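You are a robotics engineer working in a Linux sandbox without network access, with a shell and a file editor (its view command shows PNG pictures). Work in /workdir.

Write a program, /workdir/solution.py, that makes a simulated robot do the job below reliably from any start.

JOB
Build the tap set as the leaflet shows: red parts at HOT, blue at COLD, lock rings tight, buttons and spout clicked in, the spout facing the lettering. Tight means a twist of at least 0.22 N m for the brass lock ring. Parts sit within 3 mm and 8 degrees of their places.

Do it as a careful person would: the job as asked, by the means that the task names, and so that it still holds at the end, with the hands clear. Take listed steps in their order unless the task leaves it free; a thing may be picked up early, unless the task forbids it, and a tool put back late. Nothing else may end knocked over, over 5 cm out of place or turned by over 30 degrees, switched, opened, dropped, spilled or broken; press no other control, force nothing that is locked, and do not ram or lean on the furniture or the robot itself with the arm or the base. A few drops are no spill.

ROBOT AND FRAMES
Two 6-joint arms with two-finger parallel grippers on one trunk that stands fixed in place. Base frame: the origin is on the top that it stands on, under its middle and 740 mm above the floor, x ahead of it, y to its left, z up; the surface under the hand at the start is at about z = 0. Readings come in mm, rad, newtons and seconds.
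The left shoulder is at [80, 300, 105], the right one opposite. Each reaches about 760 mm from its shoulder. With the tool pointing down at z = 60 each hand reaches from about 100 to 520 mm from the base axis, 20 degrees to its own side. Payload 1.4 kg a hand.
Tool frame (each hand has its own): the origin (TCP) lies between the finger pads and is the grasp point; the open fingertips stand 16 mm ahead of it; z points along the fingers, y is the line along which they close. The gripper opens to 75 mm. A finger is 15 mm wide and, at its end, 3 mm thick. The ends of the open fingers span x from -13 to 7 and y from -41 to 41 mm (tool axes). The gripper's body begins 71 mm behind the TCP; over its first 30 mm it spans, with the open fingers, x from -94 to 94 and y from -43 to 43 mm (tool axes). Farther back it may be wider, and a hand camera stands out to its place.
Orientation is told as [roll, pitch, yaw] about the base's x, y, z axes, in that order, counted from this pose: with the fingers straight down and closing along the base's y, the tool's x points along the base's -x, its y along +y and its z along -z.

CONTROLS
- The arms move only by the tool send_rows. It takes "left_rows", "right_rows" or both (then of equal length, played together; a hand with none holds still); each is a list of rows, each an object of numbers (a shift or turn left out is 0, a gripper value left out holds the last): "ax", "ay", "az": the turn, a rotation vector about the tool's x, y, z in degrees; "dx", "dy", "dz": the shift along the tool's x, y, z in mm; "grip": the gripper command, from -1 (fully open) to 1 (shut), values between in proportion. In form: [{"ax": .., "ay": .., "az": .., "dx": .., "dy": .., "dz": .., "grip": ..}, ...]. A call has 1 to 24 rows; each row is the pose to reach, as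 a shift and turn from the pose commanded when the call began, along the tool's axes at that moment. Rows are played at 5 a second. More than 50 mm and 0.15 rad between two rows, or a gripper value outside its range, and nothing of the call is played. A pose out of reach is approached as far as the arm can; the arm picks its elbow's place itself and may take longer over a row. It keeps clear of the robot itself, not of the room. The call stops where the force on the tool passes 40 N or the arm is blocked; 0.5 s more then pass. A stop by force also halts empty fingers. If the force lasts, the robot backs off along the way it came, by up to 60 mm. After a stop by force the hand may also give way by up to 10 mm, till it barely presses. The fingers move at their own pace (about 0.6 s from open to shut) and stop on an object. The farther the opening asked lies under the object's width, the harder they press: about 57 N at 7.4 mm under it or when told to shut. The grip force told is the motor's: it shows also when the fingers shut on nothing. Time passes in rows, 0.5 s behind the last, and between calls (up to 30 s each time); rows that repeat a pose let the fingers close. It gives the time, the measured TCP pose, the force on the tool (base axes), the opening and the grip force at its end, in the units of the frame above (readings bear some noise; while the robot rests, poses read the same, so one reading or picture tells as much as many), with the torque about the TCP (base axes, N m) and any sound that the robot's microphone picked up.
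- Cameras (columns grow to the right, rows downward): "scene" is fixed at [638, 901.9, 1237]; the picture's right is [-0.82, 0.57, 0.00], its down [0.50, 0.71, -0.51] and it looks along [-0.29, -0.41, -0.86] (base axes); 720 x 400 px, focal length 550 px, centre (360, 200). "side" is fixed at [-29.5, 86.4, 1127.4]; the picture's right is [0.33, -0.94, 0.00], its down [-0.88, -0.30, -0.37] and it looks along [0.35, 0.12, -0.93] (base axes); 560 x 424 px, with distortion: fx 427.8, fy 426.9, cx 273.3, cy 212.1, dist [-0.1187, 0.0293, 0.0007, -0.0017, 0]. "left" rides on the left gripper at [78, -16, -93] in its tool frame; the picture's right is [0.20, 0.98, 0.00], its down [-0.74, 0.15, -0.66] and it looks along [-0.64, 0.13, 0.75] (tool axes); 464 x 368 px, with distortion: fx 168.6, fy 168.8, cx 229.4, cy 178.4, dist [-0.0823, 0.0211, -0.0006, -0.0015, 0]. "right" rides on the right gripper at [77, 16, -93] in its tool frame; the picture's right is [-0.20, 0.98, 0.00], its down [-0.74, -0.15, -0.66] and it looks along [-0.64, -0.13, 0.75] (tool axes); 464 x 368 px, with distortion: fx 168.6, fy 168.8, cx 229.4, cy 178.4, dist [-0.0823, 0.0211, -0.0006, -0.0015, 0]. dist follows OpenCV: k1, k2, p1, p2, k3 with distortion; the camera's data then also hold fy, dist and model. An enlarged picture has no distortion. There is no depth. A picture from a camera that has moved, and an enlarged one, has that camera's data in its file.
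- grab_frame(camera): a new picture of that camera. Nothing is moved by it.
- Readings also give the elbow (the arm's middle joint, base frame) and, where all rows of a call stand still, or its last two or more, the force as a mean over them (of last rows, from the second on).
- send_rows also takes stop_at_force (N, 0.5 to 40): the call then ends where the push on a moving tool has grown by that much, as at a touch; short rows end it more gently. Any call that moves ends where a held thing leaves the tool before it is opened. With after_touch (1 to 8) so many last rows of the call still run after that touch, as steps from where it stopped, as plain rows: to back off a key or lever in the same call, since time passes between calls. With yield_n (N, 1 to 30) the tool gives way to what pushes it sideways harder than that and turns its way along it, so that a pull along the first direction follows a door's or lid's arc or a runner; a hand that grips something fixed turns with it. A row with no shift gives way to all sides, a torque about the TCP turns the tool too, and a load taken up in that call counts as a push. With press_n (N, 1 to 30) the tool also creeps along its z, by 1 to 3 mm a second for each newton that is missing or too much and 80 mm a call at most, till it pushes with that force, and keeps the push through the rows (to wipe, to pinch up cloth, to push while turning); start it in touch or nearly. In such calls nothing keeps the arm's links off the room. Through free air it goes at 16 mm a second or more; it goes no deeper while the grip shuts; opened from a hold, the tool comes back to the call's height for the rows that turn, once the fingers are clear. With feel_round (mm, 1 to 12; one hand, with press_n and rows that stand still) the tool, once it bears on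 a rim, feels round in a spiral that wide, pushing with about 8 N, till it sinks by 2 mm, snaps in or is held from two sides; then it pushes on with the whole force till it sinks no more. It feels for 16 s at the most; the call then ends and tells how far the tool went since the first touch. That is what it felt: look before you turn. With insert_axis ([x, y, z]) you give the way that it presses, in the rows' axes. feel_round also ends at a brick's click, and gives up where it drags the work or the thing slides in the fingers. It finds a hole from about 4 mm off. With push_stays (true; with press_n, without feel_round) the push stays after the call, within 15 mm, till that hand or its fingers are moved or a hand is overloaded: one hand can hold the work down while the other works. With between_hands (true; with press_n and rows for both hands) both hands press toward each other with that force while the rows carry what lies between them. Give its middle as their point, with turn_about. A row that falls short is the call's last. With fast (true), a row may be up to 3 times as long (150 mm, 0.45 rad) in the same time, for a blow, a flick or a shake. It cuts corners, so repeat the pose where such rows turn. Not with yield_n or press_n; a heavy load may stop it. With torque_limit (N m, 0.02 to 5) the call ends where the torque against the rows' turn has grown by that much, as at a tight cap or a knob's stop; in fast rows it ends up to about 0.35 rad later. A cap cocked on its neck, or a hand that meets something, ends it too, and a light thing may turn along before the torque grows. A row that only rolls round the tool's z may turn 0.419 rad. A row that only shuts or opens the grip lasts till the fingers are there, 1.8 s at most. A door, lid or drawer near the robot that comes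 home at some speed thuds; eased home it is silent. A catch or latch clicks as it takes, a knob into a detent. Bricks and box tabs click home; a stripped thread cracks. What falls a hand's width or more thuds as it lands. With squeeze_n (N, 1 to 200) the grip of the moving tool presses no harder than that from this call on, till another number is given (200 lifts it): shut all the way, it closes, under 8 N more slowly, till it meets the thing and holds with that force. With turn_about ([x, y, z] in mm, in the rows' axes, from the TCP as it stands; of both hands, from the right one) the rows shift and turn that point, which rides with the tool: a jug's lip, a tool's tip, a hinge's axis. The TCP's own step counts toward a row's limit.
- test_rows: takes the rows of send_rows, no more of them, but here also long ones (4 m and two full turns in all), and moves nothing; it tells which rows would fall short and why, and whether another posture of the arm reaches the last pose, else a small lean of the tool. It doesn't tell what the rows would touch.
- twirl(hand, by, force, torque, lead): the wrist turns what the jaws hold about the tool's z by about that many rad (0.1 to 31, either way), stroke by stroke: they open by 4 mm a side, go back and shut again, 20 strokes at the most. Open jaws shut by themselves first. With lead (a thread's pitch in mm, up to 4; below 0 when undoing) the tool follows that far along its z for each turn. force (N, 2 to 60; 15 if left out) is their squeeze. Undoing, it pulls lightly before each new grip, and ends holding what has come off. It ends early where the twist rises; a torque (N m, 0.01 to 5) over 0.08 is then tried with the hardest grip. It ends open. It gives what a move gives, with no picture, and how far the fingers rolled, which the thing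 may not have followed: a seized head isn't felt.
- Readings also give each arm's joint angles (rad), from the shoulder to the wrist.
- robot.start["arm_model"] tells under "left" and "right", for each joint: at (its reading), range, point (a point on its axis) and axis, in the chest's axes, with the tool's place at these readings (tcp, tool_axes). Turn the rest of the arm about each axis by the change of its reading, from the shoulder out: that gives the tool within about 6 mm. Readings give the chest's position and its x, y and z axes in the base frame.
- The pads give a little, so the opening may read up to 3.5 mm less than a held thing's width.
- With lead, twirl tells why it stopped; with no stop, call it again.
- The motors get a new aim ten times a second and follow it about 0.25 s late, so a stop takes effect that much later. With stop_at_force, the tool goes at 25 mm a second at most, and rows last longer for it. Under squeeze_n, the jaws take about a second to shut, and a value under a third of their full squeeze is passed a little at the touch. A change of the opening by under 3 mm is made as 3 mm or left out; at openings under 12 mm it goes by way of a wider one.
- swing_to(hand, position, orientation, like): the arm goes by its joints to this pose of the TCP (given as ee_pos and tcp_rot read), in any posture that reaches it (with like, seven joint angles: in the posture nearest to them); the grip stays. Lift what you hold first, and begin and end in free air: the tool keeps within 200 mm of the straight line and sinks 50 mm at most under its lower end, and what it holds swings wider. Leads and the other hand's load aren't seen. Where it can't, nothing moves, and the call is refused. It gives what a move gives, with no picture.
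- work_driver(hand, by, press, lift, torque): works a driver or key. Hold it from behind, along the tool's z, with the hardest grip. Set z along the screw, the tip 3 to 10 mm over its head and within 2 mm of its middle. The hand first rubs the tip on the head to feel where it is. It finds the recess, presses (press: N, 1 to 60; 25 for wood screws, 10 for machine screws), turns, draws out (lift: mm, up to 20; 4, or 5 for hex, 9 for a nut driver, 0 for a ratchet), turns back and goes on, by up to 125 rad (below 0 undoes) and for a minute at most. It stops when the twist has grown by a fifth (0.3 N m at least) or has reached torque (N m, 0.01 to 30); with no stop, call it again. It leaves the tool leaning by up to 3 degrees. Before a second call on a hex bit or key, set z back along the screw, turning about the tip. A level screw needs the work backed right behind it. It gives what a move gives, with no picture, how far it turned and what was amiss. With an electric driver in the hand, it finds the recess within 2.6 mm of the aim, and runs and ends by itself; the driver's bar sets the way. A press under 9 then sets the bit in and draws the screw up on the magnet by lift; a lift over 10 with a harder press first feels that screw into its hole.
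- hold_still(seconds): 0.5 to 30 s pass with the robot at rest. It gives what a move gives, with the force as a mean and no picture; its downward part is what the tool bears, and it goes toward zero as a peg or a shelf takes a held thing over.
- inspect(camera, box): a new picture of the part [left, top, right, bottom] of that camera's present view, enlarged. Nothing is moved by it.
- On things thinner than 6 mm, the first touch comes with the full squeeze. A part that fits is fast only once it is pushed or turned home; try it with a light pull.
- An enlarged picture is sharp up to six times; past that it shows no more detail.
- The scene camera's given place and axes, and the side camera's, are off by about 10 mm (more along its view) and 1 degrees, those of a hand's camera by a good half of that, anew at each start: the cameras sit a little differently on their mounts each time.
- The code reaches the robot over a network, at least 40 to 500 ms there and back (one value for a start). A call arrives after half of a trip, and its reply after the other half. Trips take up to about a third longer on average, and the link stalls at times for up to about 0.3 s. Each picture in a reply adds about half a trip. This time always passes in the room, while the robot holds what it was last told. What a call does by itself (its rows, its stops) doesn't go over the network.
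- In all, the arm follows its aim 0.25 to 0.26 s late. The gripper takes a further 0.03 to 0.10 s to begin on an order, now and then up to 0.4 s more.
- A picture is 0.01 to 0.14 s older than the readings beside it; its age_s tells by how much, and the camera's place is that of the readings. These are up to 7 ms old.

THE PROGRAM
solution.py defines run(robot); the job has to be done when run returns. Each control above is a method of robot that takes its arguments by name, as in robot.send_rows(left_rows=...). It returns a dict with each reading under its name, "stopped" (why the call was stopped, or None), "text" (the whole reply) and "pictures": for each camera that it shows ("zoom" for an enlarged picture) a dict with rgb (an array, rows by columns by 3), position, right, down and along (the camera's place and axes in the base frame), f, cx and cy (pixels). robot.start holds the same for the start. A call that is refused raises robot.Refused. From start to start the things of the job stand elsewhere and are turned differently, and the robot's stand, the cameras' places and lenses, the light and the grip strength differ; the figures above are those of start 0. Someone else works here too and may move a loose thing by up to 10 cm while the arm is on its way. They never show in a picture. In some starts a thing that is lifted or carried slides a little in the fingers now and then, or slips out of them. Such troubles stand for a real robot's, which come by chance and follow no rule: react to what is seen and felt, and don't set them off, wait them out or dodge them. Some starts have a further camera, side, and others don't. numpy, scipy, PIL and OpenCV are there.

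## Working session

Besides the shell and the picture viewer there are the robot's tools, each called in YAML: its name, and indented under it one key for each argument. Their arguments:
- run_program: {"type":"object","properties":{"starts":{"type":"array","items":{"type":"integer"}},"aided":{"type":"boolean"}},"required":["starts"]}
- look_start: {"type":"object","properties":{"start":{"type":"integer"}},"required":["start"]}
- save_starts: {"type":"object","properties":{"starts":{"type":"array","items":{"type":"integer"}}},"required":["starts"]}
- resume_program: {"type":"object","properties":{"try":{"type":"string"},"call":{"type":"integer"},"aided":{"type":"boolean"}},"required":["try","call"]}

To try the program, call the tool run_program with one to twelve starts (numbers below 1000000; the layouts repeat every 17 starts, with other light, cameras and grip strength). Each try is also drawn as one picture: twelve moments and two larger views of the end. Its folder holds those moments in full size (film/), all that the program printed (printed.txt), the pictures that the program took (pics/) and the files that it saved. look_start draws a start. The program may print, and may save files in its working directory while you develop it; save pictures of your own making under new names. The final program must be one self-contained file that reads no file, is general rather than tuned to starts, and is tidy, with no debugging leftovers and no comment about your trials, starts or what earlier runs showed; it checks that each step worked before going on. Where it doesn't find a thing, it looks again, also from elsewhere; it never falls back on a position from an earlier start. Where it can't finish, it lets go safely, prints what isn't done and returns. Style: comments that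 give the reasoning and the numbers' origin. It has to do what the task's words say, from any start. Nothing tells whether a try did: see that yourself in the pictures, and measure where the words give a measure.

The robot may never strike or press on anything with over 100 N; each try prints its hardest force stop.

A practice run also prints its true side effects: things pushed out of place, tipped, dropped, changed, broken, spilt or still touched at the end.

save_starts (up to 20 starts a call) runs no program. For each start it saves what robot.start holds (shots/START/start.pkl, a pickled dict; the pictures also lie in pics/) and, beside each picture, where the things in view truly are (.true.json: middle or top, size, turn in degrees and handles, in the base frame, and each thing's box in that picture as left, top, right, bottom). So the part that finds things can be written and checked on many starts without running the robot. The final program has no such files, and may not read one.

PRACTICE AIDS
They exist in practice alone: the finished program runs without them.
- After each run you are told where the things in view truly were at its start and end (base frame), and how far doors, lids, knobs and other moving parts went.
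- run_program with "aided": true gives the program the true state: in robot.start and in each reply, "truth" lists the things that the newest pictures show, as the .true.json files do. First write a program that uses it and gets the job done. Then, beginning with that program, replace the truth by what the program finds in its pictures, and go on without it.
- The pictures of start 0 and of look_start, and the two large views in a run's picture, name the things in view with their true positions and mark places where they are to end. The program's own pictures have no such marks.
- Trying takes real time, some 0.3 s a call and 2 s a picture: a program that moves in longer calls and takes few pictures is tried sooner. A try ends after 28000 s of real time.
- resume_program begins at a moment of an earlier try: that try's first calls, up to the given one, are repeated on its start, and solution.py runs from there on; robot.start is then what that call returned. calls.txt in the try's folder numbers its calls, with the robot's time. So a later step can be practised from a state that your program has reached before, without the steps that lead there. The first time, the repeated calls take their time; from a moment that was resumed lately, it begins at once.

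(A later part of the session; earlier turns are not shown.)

```bash
cd /workdir; cat src/g_bench.py src/i_work.py
```

```text
# ----------------------------------------------------------------------------------------------
# What is known of the table, and the choice of grips
# ----------------------------------------------------------------------------------------------

POLE = lathe([(0, 0), (55, 0), (55, 20), (35, 20), (35, 700), (0, 700)], DARK).moved(shift(x=10))
FOOT = block(-38, 38, -102, 102, 0, 4, DARK) + lathe([(0, 4), (38, 4), (38, 150), (0, 150)], DARK)
HOVER, LIFT = 45.0, 35.0      # mm: where a part is looked at before the grip, and how far it is raised after it


def raised(arm, tools):
    """The poses after lifting: straight up, and also back where the arm is at full stretch."""
    up = shift(z=LIFT) @ tools
    return np.where((arm.room(up) > 3)[..., None, None], up, up @ shift(z=-30))


def backed(arm, tools, distance):
    """The poses after drawing the open fingers off a part: along themselves, or upward where the arm would
    fold up too far. Either way runs along the pads."""
    ways = np.array([tools[..., 2, :3] * 0 - UP, unit(tools[..., 2, :3] * [1, 0, 1])])
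    along, upward = arm.room(tools @ shift(*np.moveaxis(HOVER * ways, -1, 0)))
    way = np.where(((along < 12) & (upward > along + 2))[..., None], ways[1], ways[0])
    return tools @ shift(*np.moveaxis(np.multiply.outer(distance, way), -1, 0))


class Bench:
    def __init__(self, robot):
        self.link = Link(robot)
        self.arms = [Arm(self.link, name) for name in ('left', 'right')]
        self.main = self.deck = None      # the arm nearer to the deck fits all parts; the other passes it the far ones
        self.things, self.hot_side = [], 0
        self.busy = None           # the arm at work and the part that it deals with
        self.failed_grips = []     # (arm, pose of the tool)

    def other(self, arm):
        return self.arms[arm is self.arms[0]]

    def standing(self, without=None):
        """All that stands on the table, as (shape, pose)."""
        loads = [arm.load for arm in self.arms]
        found = [(POLE, np.eye(4))] + [(FOOT, shift(*arm.base[:2])) for arm in self.arms]
        found += [(thing.shape, thing.pose) for thing in self.things if thing is not without and thing not in loads]
        return found + [(DECK, self.deck)] * (self.deck is not None)

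    def parked(self, arm):
        """Where an arm waits. The main arm swings outward, so the other can get at parts close to its foot."""
        return arm.around(95, 340, 260, 30) if arm is self.main else arm.around(0, 190, 260, 30)

    def heights(self, arm, without=None):
        """What this arm has to keep clear of; that includes the other arm, parked."""
        other = self.other(arm)
        hand = self.parked(other)
        return Heights(self.standing(without) + other.limbs(hand) + [(shape, hand) for shape in (fingers(75), BODY, CAMERA, WRIST)])

    def pose_costs(self, arm, tools, openings, heights, backs=(0,)):
        """A cost for each pose of the tool, about in degrees of lean; infinite where it cannot be taken.
        Each must also be free when the fingers are drawn off by the given distances."""
        costs = angle(tools[:, :3, 2], -UP) + 0.15 * np.abs(arm.joints(tools)[:, 5])      # little roll of the wrist
        openings = np.broadcast_to(openings, len(tools))
        for poses in backed(arm, tools, backs):
            room = arm.room(poses)
            costs += np.where(room > 3, np.maximum(15 - room, 0) / len(backs), np.inf)
            for opening in np.unique(openings):
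                left = np.flatnonzero(np.isfinite(costs) & (openings == opening))
                for part in np.array_split(left, len(left) // 1000 + 1):
                    points = carry(poses[part], hand_cloud(opening))
                    touch, *near = (np.max(heights.at(points, margin) - points[..., 2], axis=-1) for margin in (0, 2, 6, 14))
                    costs[part] += np.where(touch < -0.8, [8, 3, 1] @ np.clip(np.add(near, [[0.8], [2.5], [0]]), 0, 10), np.inf)
        return costs

    def best_grips(self, arm, thing, extra=0.0):
        """The numbers of a thing's grips that this arm can make where the thing is now, and their costs, best
        first. They are tried in the order of their own costs (plus the extra ones) till there are enough."""
        grips, widths, own = thing.kind.grips
        tools, own, heights = thing.pose @ grips, own + extra, self.heights(arm, thing)
        leans = angle(tools[:, :3, 2], -UP)
        order, costs = np.argsort(own + leans), np.full(len(own), np.inf)
        order = order[leans[order] < 61]
        for part in np.array_split(order, len(order) // 1500 + 1):
            if np.sum(costs < own[part[0]] + leans[part[0]] + 25) > 500:
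                break
            costs[part] = own[part] + self.pose_costs(arm, tools[part], opening_for(widths[part]), heights, (0, HOVER / 2, HOVER))
            costs[part] += np.where(arm.room(raised(arm, tools[part])) > 3, 0, np.inf)
            for failed in [tool for owner, tool in self.failed_grips if owner is arm]:
                apart = gap(failed, tools[part])
                costs[part] += 80 * np.exp(-(norm(apart[:, :3], axis=1) / 20) ** 2 - (norm(apart[:, 3:], axis=1) / 30) ** 2)
        order = np.argsort(costs)[:np.isfinite(costs).sum()]
        order = order[self.allowed(arm, tools[order])]
        return order, costs[order]

    @staticmethod
    def allowed(arm, tools):
        """Which of these grips, given best first, the robot allows. It is asked only about those near the arm's
        foot, and each answer is taken for all grips within 7 degrees, till six are allowed."""
        good = norm(tools[:, :2, 3] - arm.base[:2], axis=1) > 250
        unknown, answers = ~good, []
        while unknown.any() and sum(answers) < 6 and len(answers) < 60:
            tool = tools[unknown.argmax()]
            alike = unknown & (norm(gap(tool, tools)[:, 3:], axis=1) < 7)
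            answers.append(arm.allows([backed(arm, tool, HOVER), tool, raised(arm, tool)]))
            good[alike], unknown[alike] = answers[-1], False
        return good

    def seat_costs(self, kind, y, grips, opening, heights):
        """For each grip and each turn of the part on its seat, the cost of fitting it."""
        frames = self.deck @ shift(y=y) @ kind.turns
        tools = (frames @ grips[:, None]).reshape(-1, 4, 4)
        costs = self.pose_costs(self.main, shift(z=kind.home) @ tools, opening, heights, (0, 25))
        left = np.flatnonzero(np.isfinite(costs))
        if len(left):
            room = self.main.room(shift(z=kind.over) @ tools[left])
            costs[left] += np.where(room > 3, np.maximum(10 - room, 0), np.inf)
        return costs.reshape(len(grips), -1)

    def direct_grip(self, thing, y):
        """The number of the best grip with which the main arm can both take a part and fit it, or None."""
        numbers, costs = self.best_grips(self.main, thing)
        grips, widths, _ = thing.kind.grips
        heights, best = self.heights(self.main, thing), (np.inf, None)
        for first in range(0, min(len(numbers), 1200), 40):
            if costs[first] > best[0] - 10:
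                break
            chosen = numbers[first:first + 40]
            totals = costs[first:first + 40] + 0.7 * self.seat_costs(thing.kind, y, grips[chosen], opening_for(widths.max()), heights).min(axis=1)
            if totals.min() < best[0]:
                best = totals.min(), chosen[totals.argmin()]
        return best[1]

    def awkwardness(self, kind, poses):
        """How badly a part would lie for the main arm. Best is upright and 330 mm from its base; a part on
        its side should point its underside away, since the fingers lean that way to turn it upright."""
        away = carry(poses, kind.shape.middle[None])[:, 0, :2] - self.main.base[:2]
        tilt = angle(poses[:, :3, 2], UP)
        askew = np.abs(wrap(heading(-poses[:, :3, 2]) - heading(away))) * np.sin(np.radians(tilt))
        return 3 * tilt + 0.4 * np.abs(norm(away, axis=-1) - 330) + 0.6 * askew

    def resting_place(self, arm, thing, grips, costs):
        """The best of many free places on the table at which the arm can set a part down with one of these
        grips: its cost, the number of the grip and the part's pose."""
        kind, count, heights = thing.kind, 12000, self.heights(arm, thing)
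        middle = (self.main.base[1] if arm is self.main else 0.0) * 0.7
        places = shift(RANDOM.uniform(130, 480, count), RANDOM.uniform(-330, 330, count) + middle)
        poses = places @ turn('z', RANDOM.uniform(0, 360, count)) @ np.array(kind.rests)[RANDOM.integers(len(kind.rests), size=count)]
        chosen = RANDOM.integers(len(grips), size=count)
        outline = carry(poses, cloud(kind.shape, kind.shape.radius / 3))
        free = np.flatnonzero((heights.at(outline, 24).max(axis=-1) == 0) & ((poses @ grips[chosen])[:, 2, 2] < -0.5))
        if not len(free):
            return np.inf, None, None
        poses, chosen, outline = poses[free], chosen[free], outline[free]
        opening = opening_for(kind.grips[1].max())
        totals = costs[chosen] + self.pose_costs(arm, poses @ grips[chosen], opening, heights, (0, HOVER)) + self.awkwardness(kind, poses)
        totals += np.where(arm.room(shift(z=LIFT) @ poses @ grips[chosen]) > 3, 0, np.inf)
        totals += 0.6 * np.minimum(heights.at(outline, 60).max(axis=-1), 60)      # room for the next grip
        return totals.min(), chosen[totals.argmin()], poses[totals.argmin()]

    def better_place(self, thing):
        """A move that leaves a part lying better for the main arm: the arm, the grip's number and the pose."""
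        best = (np.inf,)
        for arm in self.arms:
            numbers, costs = (values[:500] for values in self.best_grips(arm, thing))
            if len(numbers):
                cost, k, pose = self.resting_place(arm, thing, thing.kind.grips[0][numbers], costs)
                if cost < best[0]:
                    best = cost, arm, numbers[k], pose
        if not np.isfinite(best[0]):
            raise Trouble('neither hand can take the %s where it lies' % thing.kind.name)
        return best[1:]
# ----------------------------------------------------------------------------------------------
# Taking parts and setting them down
# ----------------------------------------------------------------------------------------------

FULL_GRIP = 200


class Picker(Finder):

    def pinpoint(self, arm, thing, span=14):
        """A thing's pose as this arm's camera sees it from close by. Moves are aimed at this pose, so the
        calibration's remaining errors drop out."""
        view, others = zoom_on(arm, thing.shape, thing.pose, span), self.near(thing.middle, thing)
        about = shift(*thing.middle)
        upright = abs(thing.pose[2, 2]) > 0.99
        yaws = {0: [0], 90: np.arange(-40, 45, 10)}.get(thing.kind.period if upright else 360, [-8, -4, 0, 4, 8])
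        guesses = about @ turn('z', yaws) @ inv(about) @ thing.pose
        tilt = 1.0 if upright and thing.kind is not SPOUT else 3.0
        fit = best_fit(thing.shape, guesses, grid((span, 1), (span, 1), (0, 1)), view, [3, 3, 3, tilt, tilt, 5], others=others)
        if thing.kind is SPOUT and fit.quality < 0.65:      # it may lean at any angle
            second = refit_spout(self.cover(view, thing), Heights(self.standing(thing)), thing.pose, others)
            fit = max(fit, Fit(SPOUT.shape, second.pose, [view], [3] * 6, others=others), key=lambda fit: fit.quality)
        self.note('seen', thing, view, fit)
        if fit.quality < GOOD_FIT:
            raise Trouble('the %s is not where it was' % thing.kind.name)
        return fit.pose

    def look_in_hand(self, arm):
        """Measure how the part sits in the fingers: it may have slid along the pads or turned between them."""
        thing = arm.load
        if not holds(arm):
            raise Trouble('the %s is not in the fingers' % thing.kind.name)
        view = zoom_on(arm, thing.shape, arm.pose @ arm.held, 8)
        pinch = shift(z=TIP / 2)
        to_part = lever(inv(pinch) @ arm.held)
        slack = inv(to_part @ np.diag([3, 0.7, 3, 1.5, 5, 3]) ** 2 @ to_part.T)
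        for pitches, span in (([0], 3), (np.arange(-30, 31, 5), 12)):
            guesses = view.hand @ pinch @ turn('y', pitches) @ inv(pinch) @ arm.held
            fit = best_fit(thing.shape, guesses, grid((span, 1), (0, 1), (span, 1)) @ view.hand[:3, :3].T, view, slack)
            if fit.quality > GOOD_FIT + 0.08:
                break
        if fit.quality < GOOD_FIT + 0.08 and thing.kind is SPOUT:      # its round tube may also roll between the pads
            second = refit_spout(self.cover(view), Heights([]), view.hand @ arm.held, view.own())
            fit = max(fit, Fit(SPOUT.shape, second.pose, [view], [3] * 6), key=lambda fit: fit.quality)
        self.note('held', thing, view, fit)
        if fit.quality < GOOD_FIT:
            raise Trouble('the %s is not seen in the fingers' % thing.kind.name)
        arm.held = inv(view.hand) @ fit.pose

    def go_over(self, arm, thing, number):
        """Bring the open fingers to a grip's doorstep. The grip counts as failed till it is made."""
        grip, width = (values[number] for values in thing.kind.grips[:2])
        self.busy = arm, thing
        self.failed_grips.append((arm, thing.pose @ grip))
        self.log('grip', arm.name, thing.kind.name, thing.middle, 'lean', angle((thing.pose @ grip)[:3, 2], -UP))
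        arm.set_grip(opening_for(width))
        self.travel(arm, backed(arm, thing.pose @ grip, HOVER))

    def close_on(self, arm, thing, seen, number):
        """From close by, go to a grip on a thing at the pose where it was seen, and shut the fingers."""
        grip, width = (values[number] for values in thing.kind.grips[:2])
        goal = seen @ grip
        arm.settle(backed(arm, goal, HOVER - 10), 1.5, 2)
        arm.reach(goal)
        if norm(gap(goal, arm.pose)[:3]) > 4:
            raise Trouble('the fingers met something on their way to the %s' % thing.kind.name)
        arm.held = inv(arm.pose) @ seen
        arm.held[1, 3] = inv(grip)[1, 3]      # the fingers draw it to their middle
        arm.set_grip(0, squeeze_n=FULL_GRIP)
        if not width - 4 < arm.opening < width + 2.5:      # the pads give by up to 3.5 mm
            raise Trouble('the fingers shut to %.0f mm on the %s' % (arm.opening, thing.kind.name))
        arm.load = thing
        self.failed_grips.pop()

    def take(self, arm, thing, number):
        """Take a part and lift it. False if it turns out to lie so differently that the grip needs thinking over."""
        grip, before = thing.kind.grips[0][number], thing.pose
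        self.go_over(arm, thing, number)
        seen = self.pinpoint(arm, thing)
        thing.move_to(seen)
        change = gap(before @ grip, thing.pose @ grip)
        if norm(change[:3]) > 9 or norm(change[3:]) > 7:
            self.failed_grips.pop()
            return False
        self.close_on(arm, thing, seen, number)
        self.lift(arm)
        self.look_in_hand(arm)
        return True

    def lift(self, arm):
        """Raise the part in the fingers. One that reaches under the deck is first slid out; one on a seat or in
        the block, which no short slide frees, rises straight till it is free."""
        heights, points = self.heights(arm), carry(arm.pose @ arm.held, cloud(arm.load.shape, arm.load.shape.radius / 15))
        buried = -heights.clearance(np.eye(4), points, 2)
        if buried > 12:
            slides = shift(*grid((24, 3), (24, 3), (0, 1)).T) @ shift(z=2)
            free = (heights.clearance(slides, points, 6) > -8) & (heights.clearance(slides @ arm.pose, hand_cloud(round(arm.opening)), 2) > -3)
            free &= arm.room(slides @ arm.pose) > 2
            if free.any():
                arm.glide(line(arm.pose, min(slides[free], key=norm) @ arm.pose, 4.0))
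            elif buried > LIFT - 8:
                arm.glide(line(arm.pose, shift(z=buried + 8 - LIFT) @ arm.pose, 7.0))
        arm.glide(line(arm.pose, raised(arm, arm.pose), 7.0))

    def let_go(self, arm, back=25.0):
        """Open the fingers with no strain left in the arm, and draw them back."""
        arm.glide([arm.pose])
        if arm.load:
            arm.load.pose, arm.load = arm.pose @ arm.held, None
        arm.set_grip(opening_for(arm.opening))
        arm.glide(line(arm.pose, backed(arm, arm.pose, back), 9.0))

    def set_down(self, arm, pose, look=True):
        """Set the part in the fingers on the table. The table is felt for, since its height is known to 4 mm only."""
        thing = arm.load
        self.travel(arm, shift(z=LIFT) @ pose @ inv(arm.held))
        if look:
            self.look_in_hand(arm)
            arm.reach(shift(z=8) @ pose @ inv(arm.held), 2.0)
        self.lower(arm, pose, -8.0, 3.0)
        self.let_go(arm, HOVER)
        thing.pose = thing.kind.grounded(thing.pose)

    def lower(self, arm, frame, bottom, stride=6.0):
        """Lower the part in the fingers over the frame, a stride at a time, which presses with some 4 N at
        most. Returns its height over the frame when it has reached the bottom or stopped sinking."""
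        height = height_over(frame, arm)
        while height > bottom + 0.7:
            before = height
            arm.glide(shift(z=np.linspace(height, max(height - stride, bottom), 3)[1:]) @ frame @ inv(arm.held), push=[0, 1.5])
            height = height_over(frame, arm)
            if before - height < 0.8:
                break
        return height

    def fetch(self, kind, y):
        """Get a part of this kind into the main hand with a grip that can fit it. A part that lies too far,
        on its side or hemmed in is first moved, by either hand, to where it lies better."""
        for _ in range(8):
            thing = self.loose(kind, self.deck @ shift(y=y))
            number = self.direct_grip(thing, y)
            if number is not None:
                if self.take(self.main, thing, number):
                    return thing
            else:
                arm, number, pose = self.better_place(thing)
                self.log('move to', pose[:3, 3], angle(pose[:3, 2], UP))
                if self.take(arm, thing, number):
                    self.set_down(arm, pose)
        raise Trouble('no grip on the %s lets it be fitted' % kind.name)


def holds(arm):
    return arm.opening > arm.load.kind.grips[1].min() - 4


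def height_over(frame, arm):
    return (arm.pose @ arm.held)[2, 3] - frame[2, 3]
```

```bash
cd /workdir; cat src/j_fit.py
```

```text
# ----------------------------------------------------------------------------------------------
# Fitting
# ----------------------------------------------------------------------------------------------

TIGHT, RING_TIGHT = 0.22, 4.5      # N m, as the job asks; mm of a tight ring over the deck


class Fitter(Picker):

    def look_at_seat(self, y):
        """A seat's frame as the main arm's camera sees it, from the deck and what is fitted there."""
        arm, seat = self.main, self.deck @ shift(y=y)
        here = [thing for thing in self.things if thing.fitted and abs(gap(seat, thing.pose)[1]) < 50]
        shape = sum((thing.shape.moved(inv(seat) @ thing.pose) for thing in here), DECK.moved(shift(y=-y)))
        view = arm.zoom(box_round(arm.lens(), carry(seat, [*grid((58, 58), (45, 45), (0, 1)), (0, 0, 68)]), 2))
        others = [(thing.shape, arm.pose @ arm.held if thing is arm.load else thing.pose) for thing in self.things if thing not in here]
        fit = Fit(shape, seat, [view], [2, 2, 1.5, 0.4, 0.4, 0.4], (2.5, 1.5, 0.8, 0.4, 0.2), others)
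        self.note('seat', Thing(Kind('seat', shape, 0), seat), view, fit)
        if fit.quality < GOOD_FIT:
            raise Trouble('the seat is not seen clearly')
        return fit.pose

    def insert(self, y):
        """Bring the part in the main hand onto its seat. Returns the frame of the seat, turned as the part is."""
        arm, kind = self.main, self.main.load.kind
        for _ in range(4):
            costs = self.seat_costs(kind, y, inv(arm.held)[None], opening_for(arm.opening), self.heights(arm))[0]
            if not np.isfinite(costs.min()):
                raise Trouble('the %s sits too badly in the fingers to be fitted' % kind.name)
            turned = kind.turns[costs.argmin()]
            over = self.deck @ shift(y=y, z=kind.over) @ turned @ inv(arm.held)
            if norm(gap(arm.pose, over)[:3]) > 15:
                self.travel(arm, over)
            arm.settle(over, 1.5, 2)
            self.look_in_hand(arm)
            frame = self.look_at_seat(y) @ turned
            arm.reach(shift(z=kind.over - 4) @ frame @ inv(arm.held), 0.6)
            for radius in (1.5, 2.5, 3.5, None):
                height = self.lower(arm, frame, kind.home - 2)
                self.log('low', gap(frame, arm.pose @ arm.held))
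                if height < kind.home + kind.proud:
                    return frame
                if radius:
                    self.wiggle(frame, height, radius)
            arm.glide(line(arm.pose, shift(z=kind.over - height) @ arm.pose, 7.0))
        raise Trouble('the %s does not go onto its seat' % kind.name)

    def wiggle(self, frame, height, radius):
        """Rub the part round on what it has caught on, with a light push, so that a chamfer leads it in."""
        arm, k = self.main, np.arange(1, 21)
        swell = np.minimum(np.minimum(k, 20 - k) / 4, 1)
        rounds = shift(radius * swell * np.cos(k * np.pi / 4), radius * swell * np.sin(k * np.pi / 4), height - 1)
        twists = turn('z', (arm.load.kind is HANDLE) * 2.5 * radius * swell * np.sin(k * np.pi / 3))
        arm.glide(frame @ rounds @ twists @ inv(arm.held), push=3.0)

    def press(self, frame, forces):
        """Push the part in the fingers straight down its seat, harder and harder till it clicks, and let go."""
        arm, tool = self.main, self.main.pose
        for force in forces:
            if 'snap' in self.link.sounds:
                break
            arm.glide([tool] * 2, push=[force - 2, force], point=frame[:3, 3])
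            self.log('press', force, self.link.readings[arm.name + '_ft_force'], gap(frame, arm.pose @ arm.held))
        self.let_go(arm, HOVER)
        if 'snap' not in self.link.sounds:
            raise Trouble('no click is heard')

    def look_on_seat(self, kind, y, heights, yaws):
        """The fit of a part that may sit on this seat at one of these heights and turns, and its pose in the
        seat's frame. It is held to the seat's axis, which makes its height and turn the more exact."""
        arm, frame = self.main, self.look_at_seat(y)
        guesses = frame @ shift(z=heights[0]) @ turn('z', yaws)
        corners = carry(guesses, kind.shape.middle + grid((1, 1), (1, 1), (1, 1)) * (kind.shape.high - kind.shape.low) / 2).reshape(-1, 3)
        view = arm.zoom(box_round(arm.lens(), np.vstack([corners - 4 * UP, corners + (np.ptp(heights) + 4) * UP]), 6))
        others = [(DECK, self.deck)] + [(thing.shape, thing.pose) for thing in self.things if thing.fitted]
        tilt = 0.5 if kind is SPOUT else 1.5
        fit = best_fit(kind.shape, guesses, np.outer(np.subtract(heights, heights[0]), UP), view, [0.3, 0.3, 2, tilt, tilt, 5], others=others)
        self.note('on', Thing(kind, guesses[0]), view, fit)
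        if fit.quality < GOOD_FIT or appearance(view, kind.shape, fit.pose, others + view.own())[1] < 0.3:
            raise Trouble('the %s is not seen on its seat' % kind.name)
        return frame, inv(frame) @ fit.pose

    def confirm(self, thing, y, home):
        """Check that a part that has been let go sits at its place. The limits are those of the job, less
        about the error of the measurement."""
        kind, seat = thing.kind, self.deck @ shift(y=y)
        _, place = self.look_on_seat(kind, y, home + np.arange(-2, 8), heading((inv(seat) @ thing.pose)[:3, 0]) + np.array([0, -5, 5]))
        thing.pose = seat @ place
        homes = shift(z=home) @ (kind.turns if kind is not SPOUT else np.eye(4)[None])
        errors = gap(homes, place)
        best = norm(errors[:, 3:], axis=1).argmin()
        self.log('confirm', errors[best])
        if norm(errors[best, :2]) > 2.5 or errors[best, 2] > 2.2 or norm(errors[best, 3:5 + bool(kind.period)]) > 5:
            raise Trouble('the %s does not sit at its place' % kind.name)
        thing.pose, thing.fitted = seat @ homes[best], True

    def seated(self, kind, y):
        """The part of this kind that an earlier attempt has left well down on this seat, if there is one."""
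        for thing in self.things:
            place = gap(self.deck @ shift(y=y), thing.pose)
            if thing.kind is kind and norm(place[:2]) < 4 and place[2] < kind.home + kind.proud and thing.pose[2, 2] > 0.99:
                return thing if kind not in BUTTONS or 'snap' in self.link.sounds else None

    def fit(self, kind, y):
        thing = self.seated(kind, y)
        if not thing:
            thing, self.link.sounds = self.fetch(kind, y), ''
            frame = self.insert(y)
            if kind in BUTTONS:
                self.press(frame, (6, 10, 14, 19, 25))
            else:
                self.let_go(self.main, HOVER if kind is SPOUT else 25)
        self.busy = self.main, thing
        if kind is RING:
            self.tighten(thing, y)
        if kind is SPOUT:
            self.turn_home(thing)
        self.confirm(thing, y, RING_TIGHT if kind is RING else kind.home)

    def tighten(self, ring, y):
        """Screw a ring down in strokes about its own axis, then draw it tight by the wrist's torque."""
        arm, seat = self.main, self.deck @ shift(y=y)
        facings = heading(seat[:3, 3] - arm.base) + np.arange(64, -65, -8)      # clockwise from above
        tools = tool_at(np.tile(carry(seat, [0, 0, RING.home + 2 + TIP]), (len(facings), 1)), facings)
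        free = np.isfinite(self.pose_costs(arm, tools, 50, self.heights(arm, ring)))
        stroke = max(np.split(np.arange(len(tools)), np.flatnonzero(np.diff(free)) + 1), key=lambda run: free[run].sum())
        if free[stroke].sum() < 4:
            raise Trouble('there is no room to turn the lock ring')
        arm.set_grip(50)
        self.travel(arm, shift(z=HOVER) @ tools[stroke[len(stroke) // 2]])
        seen = self.look_at_seat(y)
        arm.reach(shift(z=20) @ seen @ inv(seat) @ tools[stroke[len(stroke) // 2]], 1.5)
        tools, seat, turned = shift(*seen[:3, 3] - seat[:3, 3]) @ tools[stroke], seen, 0.0
        arm.reach(tools[len(tools) // 2], 1.5)
        for _ in range(int(6 * 360 / (8 * len(tools) - 8))):      # the thread has a little over three turns
            sunk = shift(z=-min(turned / 360 * 1.5, RING.home - RING_TIGHT))      # its pitch is 1.5 mm
            about = shift(*seat[:3, 3])
            back = wrap(heading(-tools[0, :3, 0]) - heading(-arm.pose[:3, 0]))
            arm.follow(about @ turn('z', np.linspace(-back, 0, int(abs(back) / 8) + 2)[1:]) @ inv(about) @ sunk @ tools[0], 0)
            arm.reach(sunk @ tools[0], 1.5)
            arm.set_grip(0, squeeze_n=22)      # with this squeeze the pads slip before the thread is strained
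            try:
                arm.glide(sunk @ tools[1:], push=2.0, torque_limit=0.2)
                turned += 8 * len(tools) - 8
                self.log('stroke', turned, self.link.readings[arm.name + '_torque'], arm.opening)
            except Stopped:
                self.log('stroke stopped', turned, self.link.readings[arm.name + '_torque'])
                arm.set_grip(50)
                arm.reach(sunk @ tools[len(tools) // 3], 1.0)
                if self.draw_tight(sunk @ tools[len(tools) // 3]):
                    return arm.reach(shift(z=25) @ arm.pose, 2.0)
            arm.set_grip(50)
        raise Trouble('the lock ring does not get tight')

    def draw_tight(self, tool):
        """With the full grip, turn on by small steps till the twist is twice what is asked for, which leaves
        room for the wrist's friction of up to 0.1 N m in the reading."""
        arm, tight = self.main, False
        arm.set_grip(0, squeeze_n=FULL_GRIP)
        for degrees in np.arange(2, 31, 2):
            arm.glide([tool @ turn('z', degrees)])
            twist = self.link.readings[arm.name + '_torque'][2]
            self.log('tight', degrees, twist)
            tight = twist > 2 * TIGHT
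            if tight:
                break
        arm.glide([arm.pose])
        arm.set_grip(50)
        return tight

    def turn_home(self, spout):
        """Take the spout, which stands in its seat facing any way, from above, turn it to the lettering in as
        many grips as that takes, and push it home right over its spigot."""
        arm, (grips, widths, _) = self.main, SPOUT.grips
        for _ in range(4):
            yaw = heading((inv(self.deck) @ spout.pose)[:3, 0])
            spout.pose = self.deck @ shift(z=spout.pose[2, 3] - DECK_HEIGHT) @ turn('z', yaw)
            numbers, costs = (values[:150] for values in self.best_grips(arm, spout, 0.8 * norm(grips[:, :2, 3], axis=1)))
            if not len(numbers):
                raise Trouble('the spout cannot be taken on its seat')
            turns = np.linspace(0, -yaw, int(abs(yaw) / 6) + 2)
            tools = (spout.pose @ turn('z', turns) @ grips[numbers, None]).reshape(-1, 4, 4)
            ways = self.pose_costs(arm, tools, opening_for(widths[0]), self.heights(arm, spout), (0, HOVER)).reshape(len(numbers), -1)
            steps = np.cumprod(np.isfinite(ways), axis=1).sum(axis=1)
            best = np.argmin(costs + 100 * (len(turns) - steps))
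            self.log('turn spout', yaw, steps[best], len(turns), grips[numbers[best], :3, 3])
            self.go_over(arm, spout, numbers[best])
            frame, place = self.look_on_seat(SPOUT, 0.0, SPOUT.home + np.arange(-2, SPOUT.proud), yaw + np.arange(-12, 13, 3))
            seen = heading(place[:3, 0])
            self.close_on(arm, spout, frame @ shift(z=place[2, 3]) @ turn('z', seen), numbers[best])
            # The seat holds the spout's axis, so the hand is turned about that axis from where it is.
            done = steps[best] == len(turns)
            turns = np.linspace(0, -seen, len(turns)) if done else turns[:steps[best]]
            arm.glide(frame @ turn('z', turns) @ inv(frame) @ arm.pose)
            if done:
                return self.press(frame, (8, 13, 18, 23, 28, 33))
            self.let_go(arm, HOVER)
        raise Trouble('the spout cannot be turned to the lettering')

    # -- the job

    def recover(self, y):
        """After a mishap: get the hand free and empty, and find the part that it was dealing with again."""
        for arm in self.arms:
            arm.anchor()
        if not self.busy:
            return
        arm, thing = self.busy
        if arm.load and holds(arm):
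            self.lift(arm)
            self.set_down(arm, self.resting_place(arm, thing, inv(arm.held)[None], np.zeros(1))[2], look=False)
        else:
            self.let_go(arm, HOVER)
        if not self.found_on_seat(thing, y):
            self.things.remove(thing)
            self.busy = None
            self.search(8, thing.middle)

    def found_on_seat(self, thing, y):
        """Look, from a new side, whether a part that was last near its seat is on it."""
        kind, seat, last = thing.kind, self.deck @ shift(y=y), thing.pose
        if norm(gap(seat, last)[:2]) > 25:
            return False
        yaw = heading((inv(seat) @ last)[:3, 0])
        thing.pose = seat @ shift(z=kind.home) @ turn('z', yaw)
        try:
            for number in self.best_grips(self.main, thing)[0][:1]:
                self.go_over(self.main, thing, number)
            yaws = yaw + (np.arange(-45, 45, 6) if kind.period else np.zeros(1))
            thing.pose = seat @ self.look_on_seat(kind, y, np.arange(kind.home - 5, kind.over - 6), yaws)[1]
            return True
        except Trouble:
            thing.pose = last
            return False

    def attempt(self, kind, y):
        self.busy, self.link.sounds = None, ''
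        for again in range(8):
            try:
                if again:
                    self.recover(y)
                self.log('STEP', kind.name, y)
                return self.fit(kind, y)
            except Trouble as trouble:
                print('%s: %s' % (kind.name, trouble))
                self.log('TROUBLE', trouble)
        raise Trouble('the %s is not fitted' % kind.name)

    def build(self):
        self.begin()
        self.search(14)
        if not self.hot_side:
            raise Trouble('the lettering is not seen')
        hot = SEAT_PITCH * np.sign(self.hot_side)
        self.log('hot', self.hot_side)
        self.note('map', None, None, None)
        pairs = [(RED_VALVE, BLUE_VALVE), (RING, RING), (BELL, BELL), (HANDLE, HANDLE), BUTTONS]
        for kind, y in [step for pair in pairs for step in zip(pair, (hot, -hot))] + [(COLLAR, 0.0), (SPOUT, 0.0)]:
            self.attempt(kind, y)
        self.travel(self.main, self.parked(self.main))
```

```bash
cd /workdir; cat src/h_find.py src/f_calib.py
```

```text
# ----------------------------------------------------------------------------------------------
# Finding things
# ----------------------------------------------------------------------------------------------

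COUNTS = {BLOCK: 1, SPOUT: 1, RED_VALVE: 1, BLUE_VALVE: 1, RING: 2, BELL: 2, HANDLE: 2, RED_BUTTON: 1, BLUE_BUTTON: 1, COLLAR: 1}


class Finder(Bench):

    def travel(self, arm, goal):
        """Take the hand, with its load, to a pose; the other arm gets out of the way first."""
        other = self.other(arm)
        if norm(gap(other.pose, self.parked(other))[:3]) > 30:
            self.route(other, self.parked(other))
        self.route(arm, goal)

    def route(self, arm, goal):
        points = hand_cloud(round(arm.opening))[::3]
        if arm.load:
            points = np.vstack([points, carry(arm.held, cloud(arm.load.shape, arm.load.shape.radius / 4))])
        arm.sag *= 0.5 ** (norm(gap(arm.pose, goal)[:3]) / 150)      # the sag differs from place to place
        arm.follow(plan_route(arm, goal, self.heights(arm), points), 3)

    # -- the beginning

    def begin(self):
        """Raise the hands, find the deck and the leaflet, and calibrate both arms on the deck."""
        calibration = Calibration(self.arms)
        for arm in self.arms:
            arm.follow(line(arm.pose, shift(z=45) @ arm.pose @ turn('y', -10)), 0)
            for facing, lean in ((0, 30), (-20, 45), (-40, 20)):      # dark things behind the fingers can hide them
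                arm.follow(arm.joint_way(arm.pose, arm.around(facing, 230, 230, lean)), 3)
                if calibration.see_fingers(arm):
                    break
            else:
                raise Trouble('the %s camera does not show its fingers' % arm.name)
        self.find_deck(calibration)
        self.main = min(self.arms, key=lambda arm: norm(arm.base - calibration.deck[:3, 3]))
        main, helper = self.main, self.other(self.main)
        # These poses spread the joints over the range in which the work is done; the hand stays over the deck.
        for x, y, z, lean, spin, aside in ((-70, 0, 170, 25, 0, 0), (-40, -80, 125, 15, 35, 0), (-50, 80, 125, 15, -35, 10),
                                           (-90, 0, 115, 0, 0, -12), (-20, 0, 150, 30, -30, -15), (-20, 60, 140, 25, 40, 15),
                                           (-60, -60, 110, 8, -20, 15), (-10, 0, 110, 15, 0, 0)):
            point = carry(calibration.deck, [x, y, z])
            self.see_deck(calibration, main, tool_at(point, heading(point - main.base) + spin, lean) @ turn('x', aside))
        self.see_leaflet()
        for arm in (main, helper):
            for _ in range(5):
                self.see_deck(calibration, arm, self.new_posture(calibration, arm))
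        self.log('deck', self.deck[:3, 3], heading(self.deck[:3, 0]), *(arm.errors for arm in self.arms))

    def new_posture(self, calibration, arm):
        """A pose that shows the deck well, with the joints as unlike those of the earlier sightings as may be."""
        poses, seen = self.lookouts(arm, carry(self.deck, grid((45, 45), (130, 65), (0, 1)) + 3 * UP))
        earlier = arm.joints(np.array([arm.first] + [read for owner, read, *_ in calibration.sightings if owner is arm]))
        novelty = norm((arm.joints(poses)[:, None] - earlier) * [1.5, 1, 1, 1, 1, 0.4], axis=-1).min(axis=1)
        return poses[np.argmax(novelty * np.minimum(seen.mean(axis=1), 0.6) ** 2)]

    def find_deck(self, calibration):
        for (facing, reach, z, lean), arm in itertools.product(((0, 230, 230, 30), (-25, 230, 230, 30), (0, 180, 180, 12), (-45, 200, 200, 20)), self.arms):
            arm.follow(arm.joint_way(arm.pose, arm.around(facing, reach, z, lean)), 3)
            view = arm.look()
            # Before the calibration, the camera's place is known to some 10 mm and 3 degrees.
            fits = [Fit(DECK, guess, [view], [10, 10, 10, 3, 3, 3], (5, 4, 3, 2, 1, 0.5, 0.3)) for guess in deck_guesses(view)]
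            fits = [fit for fit in fits if fit.quality > 0.6 and fit.pose[0, 0] > 0]      # the lettering is on the near side
            arm.follow(arm.joint_way(arm.pose, self.parked(arm)), 0)
            if fits:
                calibration.add(view, max(fits, key=lambda fit: fit.quality))
                self.deck = calibration.deck
                return
        raise Trouble('the deck is not found')

    def see_deck(self, calibration, arm, pose):
        """Add a sighting of the deck from this pose, each half of it in a picture of its own."""
        if arm.room(pose) < 3:
            return
        self.travel(arm, pose)
        points = cloud(DECK, 10.0)
        halves = [carry(self.deck, points[side * points[:, 1] > -10]) for side in (1, -1)]
        views = [arm.zoom(box_round(arm.lens(), half)) for half in halves if arm.lens().inside(arm.lens().project(half)).any()]
        if views:
            # An arm's first sighting may be off by 4 degrees of its wrist, so it begins with a search.
            guess = self.deck
            if not any(sighting[0] is arm for sighting in calibration.sightings):
                offsets = grid((48, 3), (48, 3), (0, 1)) @ views[0].pose[:3, :3].T
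                guess = shift(*offsets[sum(edge_scores(DECK, guess, offsets, view, 4.0, view.own()) for view in views).argmax()]) @ guess
            fit = Fit(DECK, guess, views, [5, 5, 5, 2, 2, 2], (4, 2, 1, 0.5, 0.3, 0.2))
            self.note('deck', Thing(Kind('deck', DECK, 0), self.deck), views[0], fit)
            if fit.quality > GOOD_FIT:
                calibration.add(views[0], fit)
                self.deck = calibration.deck
                self.hot_side += sum(lettering(view, fit.pose) for view in views)

    def see_leaflet(self):
        arm, covers = self.main, []
        for turned in (20, -20, 0, 40, -40):
            facing = heading(self.deck[:3, 3] - arm.base) * arm.side + turned
            arm.follow(arm.joint_way(arm.pose, arm.around(facing, 250, 220, 25)), 3)
            covers.append(self.cover(arm.look()))
            if len(covers) > 1:
                pose, contrast = find_leaflet(covers, self.deck)
                self.log('leaflet', pose[:3, 3], heading(pose[:3, 0]), contrast)
                if contrast > 0.15:
                    break
        self.things.append(Thing(LEAFLET, pose))

    # -- the search

    def cover(self, view, without=None):
        return Cover(view, self.standing(without) + view.own()[:1] + [limb for arm in self.arms for limb in arm.limbs(arm.pose)])

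    def missing(self):
        return [kind for kind, count in COUNTS.items() if sum(thing.kind is kind for thing in self.things) < count]

    def within_reach(self, points):
        """The part of the table that is searched: round the main arm, and up to the other arm's foot."""
        near = [norm(points[..., :2] - arm.base[:2], axis=-1) < 660 for arm in self.arms]
        return (near[0] | near[1]) & (points[..., 0] > -45) & (points[..., 1] * self.main.side > -345) & (points[..., 1] * self.main.side < 790)

    def search(self, looks, near=None):
        """Look round till nothing is missing, each time from where most is seen of what is least known.
        A thing that was lost is first looked for near its last place, and also on the deck and the block."""
        spots = grid((700, 30), (900, 30), (0, 1))
        spots = spots[self.within_reach(spots)]
        spots = np.vstack([spots + 8 * UP, spots + 120 * UP])
        wanted = (spots[:, 2] < 50) * (1.0 if near is None else 0.02 + closeness(spots, near, 90))
        for _ in range(looks):
            if not self.missing():
                return
            choices = [(arm, *self.lookouts(arm, spots)) for arm in self.arms]
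            gains = [seen @ wanted * (1.0 if arm is self.main else 0.7) for arm, _, seen in choices]
            k = int(gains[1].max() > gains[0].max())
            arm, poses, seen = choices[k]
            self.travel(arm, poses[gains[k].argmax()])
            wanted *= 1 - 0.8 * seen[gains[k].argmax()]
            for place in self.scan(arm, [0.0] if near is None else [0.0, DECK_HEIGHT, BLOCK.shape.high[2]]):
                wanted += 0.3 * closeness(spots, place, 45)

    def lookouts(self, arm, spots):
        """Many safe poses for looking, and for each how well it shows each spot, from 0 to 1."""
        heights = self.heights(arm)
        # The helping arm is not swung outward, where the table ends. Unseen things may stand 140 mm high.
        poses = arm.around(*RANDOM.uniform([-70, 130, 150, 5, -110], [110 if arm is self.main else 5, 420, 300, 45, 110], (1000, 5)).T)
        poses = poses[arm.room(poses) > 6]
        hands = carry(poses, hand_cloud(75)[::3])
        poses = poses[np.min(hands[..., 2] - np.maximum(heights.at(hands, 24) + 25, 155), axis=1) > 0]
        cameras = poses @ arm.mount
        x, y, z = np.moveaxis(carry(inv(cameras), spots), -1, 0)
        far = np.sqrt(x * x + y * y + z * z)
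        seen = (np.abs(x) < 1.1 * z) & (y < -0.03 * z) & (y > -0.85 * z)      # the half of the picture that is free of the fingers
        seen = seen * np.clip((620 - far) / 250, 0, 1) * np.clip((cameras[:, 2, 3:] / far - 0.42) / 0.3, 0, 1)
        return poses, seen * heights.shows(cameras[:, :3, 3], spots)

    def scan(self, arm, levels):
        """Look closely at all that is neither known nor bare in this arm's view of the surfaces at these
        levels. Returns the places of coloured patches that remain unexplained."""
        view, riddles = arm.look(), []
        self.note('scan', view, None, None)
        if BLOCK in self.missing():
            self.see_block(arm, view)
        for holder in [thing for thing in self.things if thing.kind is BLOCK]:
            self.see_spout(arm, view, spouts_in(holder.pose), HOLE_FLOOR, 0.4)
        for level in levels:
            ground, bare = self.bare(view, level)
            odd = oddities(view, bare) * bare if bare.sum() > 100 else np.zeros(1)
            for _ in range(20):
                strength = cv2.GaussianBlur(odd, (0, 0), 3.0)
                if strength.max() < 0.2 or not self.missing():
                    break
                at = np.unravel_index(strength.argmax(), strength.shape)
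                if self.identify(arm, view, unit(ground[at] - view.eye), level):
                    odd *= self.bare(view, level)[1]
                elif np.abs(tones(view)[at][0]) > 0.3:
                    riddles.append(ground[at])
                odd *= norm(ground - ground[at], axis=-1) > 28
        return riddles

    def bare(self, view, level):
        """Each pixel's place at this level, and whether nothing but a surface there is expected in it."""
        pixels = np.moveaxis(np.indices(view.size[::-1])[::-1], 0, -1).astype(float)
        ground = view.at_height(pixels, level)
        steep = (norm(ground - view.eye, axis=-1) < 2.3 * (view.eye[2] - level)) & (pixels[..., 1] < view.centre[1] + 25)
        flat = np.abs(Heights(self.standing()).at(ground, 2) - level) < 3
        return ground, steep & flat & self.within_reach(ground) & self.cover(view).shows(ground, pixels)

    def see_block(self, arm, wide):
        places, widths = blobs(wide, coloured(wide, WOOD) & self.bare(wide, 0.0)[1], 20.0)
        if len(widths) and widths.max() > 70:
            place = places[widths.argmax()]
            view = arm.zoom(box_round(wide, place + grid((115, 115), (115, 115), (0, 1)), 0))
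            self.accept(view, [(BLOCK, find_resting(BLOCK, BLOCK.rests[0], view, unit(place - view.eye), 0.0, self.near(place), 42.0))], 0.0)

    def see_spout(self, arm, wide, poses, level, spread=1.0):
        if SPOUT not in self.missing():
            return False
        heights = Heights(self.standing())
        poses, score = find_spout(self.cover(wide), heights, poses, spread)
        self.log('spout score', score)
        if score < 0.4 or not wide.inside(wide.project(carry(poses[0], SPOUT.shape.middle))):
            return False
        view = zoom_on(arm, SPOUT.shape, poses[0], 15)
        return self.accept(view, [(SPOUT, refit_spout(self.cover(view), heights, poses[0], self.near(poses[0, :3, 3])))], level)

    def near(self, place, without=None):
        return [(shape, pose) for shape, pose in self.standing(without) if norm(carry(pose, shape.middle) - place) < shape.radius + 150]

    def identify(self, arm, wide, ray, level):
        """Find out which of the missing things lies on this ray, if any."""
        place = wide.on_ray(ray, level + 15)
        view, others = arm.zoom(box_round(wide, place + grid((45, 45), (45, 45), (30, 30)), 0)), self.near(place)
        self.note('seed', view, (ray, level, [k.name for k in self.missing()]), None)
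        close = np.zeros(view.size[::-1], np.uint8)
        cv2.circle(close, view.project(place).astype(int), int(42 * view.scale(place)), 1, -1)
        shown = {m for m in (RED, BLUE, BRASS, GOLD, CHROME) if np.sum(coloured(view, m) * close) > 15 * view.scale(place) ** 2}
        kinds = [kind for kind in self.missing() if kind is not SPOUT and shown >= set(kind.shape.materials)]
        return (self.accept(view, [(kind, find_resting(kind, kind.rests[0], view, ray, level, others)) for kind in kinds], level)
                or self.see_spout(arm, wide, spouts_on(wide, ray), 0.0)
                or self.accept(view, [(kind, find_resting(kind, rest, view, ray, level, others)) for kind in kinds for rest in kind.rests[1:]], level))

    def accept(self, view, fits, level):
        """Add the best of these (kind, fit) to the known things, if both its edges and its colours are right.
        It has to fit better if much of it is hidden, or if it is large, as more chance edges lie about it then."""
        for kind, fit in sorted(fits, key=lambda pair: -pair[1].quality):
            share, colours = appearance(view, kind.shape, fit.pose, self.near(fit.pose[:3, 3]) + view.own())
            self.note('try', Thing(kind, fit.pose), view, fit, colours, share)
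            if fit.quality > GOOD_FIT + 0.13 * (kind in (SPOUT, BLOCK) or share < 0.7) and colours > 0.3 and share > 0.4:
                self.things.append(Thing(kind, kind.seen_resting(fit.pose, view.eye, level)))
                self.log('FOUND', kind.name, self.things[-1].middle)
                return True
        return False

    def loose(self, kind, seat):
        """The part of this kind to be fitted next: the one nearest to its seat."""
        for looks in (0, 12):
            self.search(looks)
            found = [thing for thing in self.things if thing.kind is kind and not thing.fitted]
            if found:
                return min(found, key=lambda thing: norm(thing.middle - seat[:3, 3]))
        raise Trouble('no loose %s is found' % kind.name)

    def note(self, *values): pass

    def log(self, *values): pass


def closeness(spots, place, reach):
    return np.exp(-0.5 * (norm(spots[:, :2] - place[:2], axis=1) / reach) ** 2)


def oddities(view, bare):
    """From 0 to 1, how much each pixel differs from the bare surface round it. Chrome shows by its
    highlights only, and shadows, which are darker but keep their tint, do not count."""
    levels = tones(view) - np.median(tones(view)[bare], axis=0)
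    levels[~bare] = 0
    around = cv2.medianBlur(np.clip(levels[..., 2] * 80 + 128, 0, 255).astype(np.uint8), 51) / 80 - 1.6
    odd = np.maximum(np.hypot(levels[..., 0], 1.5 * levels[..., 1]) - 0.15, levels[..., 2] - around - 0.12)
    return np.clip(odd / 0.2, 0, 1).astype(np.float32)
# ----------------------------------------------------------------------------------------------
# Calibration
# ----------------------------------------------------------------------------------------------

# Likely sizes of an arm's errors, in the order of Arm.set_errors: the camera's (from the robot's
# description), the motors' zeros (the wrist's are the largest), and the joints' give.
LIKELY_ERRORS = np.array([4, 4, 7, 0.6, 0.6, 0.6, 0.7, 0.4, 0.4, 3, 3, 3, 0.15, 0.15, 0.5, 0.7, 30, 30, 10, 0.7, 1.0])


def box_round(view, points, rim=12):
    """The smallest box of the picture's proportions that holds those of the points that are in view."""
    pixels = view.project(points)
    pixels = pixels[view.inside(pixels, -20)]
    if not len(pixels):
        raise Trouble('the place to look at is out of view')
    low, high = pixels.min(axis=0) - rim, pixels.max(axis=0) + rim
    half = view.size / 2 * np.clip(np.max((high - low) / view.size), 1 / 6, 0.95)      # sharp up to six times
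    middle = np.clip((low + high) / 2, half, view.size - half)
    return np.r_[middle - half, middle + half]


def zoom_on(arm, shape, pose, margin):
    corners = shape.middle + grid((1, 1), (1, 1), (1, 1)) * ((shape.high - shape.low) / 2 + margin)
    return arm.zoom(box_round(arm.lens(), carry(pose, corners), 2))


class Calibration:
    """Finds the arms' errors and the deck's place from sightings of the fingertips and of the deck."""

    def __init__(self, arms):
        self.arms, self.deck, self.fingers, self.sightings = arms, None, {}, []

    def see_fingers(self, arm):
        tips = fingers(round(arm.opening, 1), 4)
        view = arm.zoom(box_round(arm.lens(), carry(arm.pose, cloud(fingers(round(arm.opening, 1), 3), 3.0)), 25))
        offsets = grid((16, 2), (16, 2), (28, 4)) @ view.pose[:3, :3].T      # four times the likely error
        found = offsets[np.argmax(edge_scores(tips, view.hand, offsets, view, 1.2))]
        fit = Fit(tips, shift(*found) @ view.hand, [view], [4, 4, 4, 0.7, 0.7, 0.7], past_hand=False)
        if fit.quality < 0.55:
            return False
        self.fingers[arm] = inv(view.pose) @ fit.pose
        self.solve()
        return True

    def add(self, view, fit):
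        # Besides the fit's own error, the joints' play moves the deck by some 0.4 mm and 0.15 degrees.
        spread = inv(fit.information + 0.01 * np.eye(6)) * 4 + np.diag([0.4, 0.4, 0.4, 0.15, 0.15, 0.12]) ** 2
        self.sightings.append((view.arm, view.read, inv(view.pose) @ fit.pose, np.linalg.cholesky(inv(spread)).T))
        if self.deck is None:
            self.deck = shift(*fit.pose[:2, 3], DECK_HEIGHT) @ turn('z', heading(fit.pose[:, 0]))
        self.solve()

    def solve(self):
        def misfit(x):
            deck = shift(x[0], x[1], DECK_HEIGHT) @ turn('z', x[2])
            parts = []
            for arm, errors in zip(self.arms, x[3:].reshape(2, -1)):
                arm.set_errors(errors)
                # However the motors are off, the fingertips start within some millimetres of their reading.
                parts += [errors / LIKELY_ERRORS, gap(arm.first, arm.true_pose(arm.first))[:3] / 5]
                if arm in self.fingers:
                    parts.append(gap(arm.mount @ self.fingers[arm], np.eye(4)) / [0.3, 0.3, 0.3, 0.4, 0.4, 0.4])
                own = [s[1:] for s in self.sightings if s[0] is arm]
                if own:
                    reads, seen, weights = map(np.array, zip(*own))
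                    parts.append((weights @ gap(arm.true_pose(reads) @ arm.mount @ seen, deck)[..., None]).ravel())
            return np.concatenate(parts)

        place = np.zeros(3) if self.deck is None else np.r_[self.deck[:2, 3], heading(self.deck[:, 0])]
        self.result = least_squares(misfit, np.concatenate([place, *(arm.errors for arm in self.arms)]), loss='soft_l1', f_scale=2.0)
        x = self.result.x
        misfit(x)
        if self.sightings:
            self.deck = shift(x[0], x[1], DECK_HEIGHT) @ turn('z', x[2])
```

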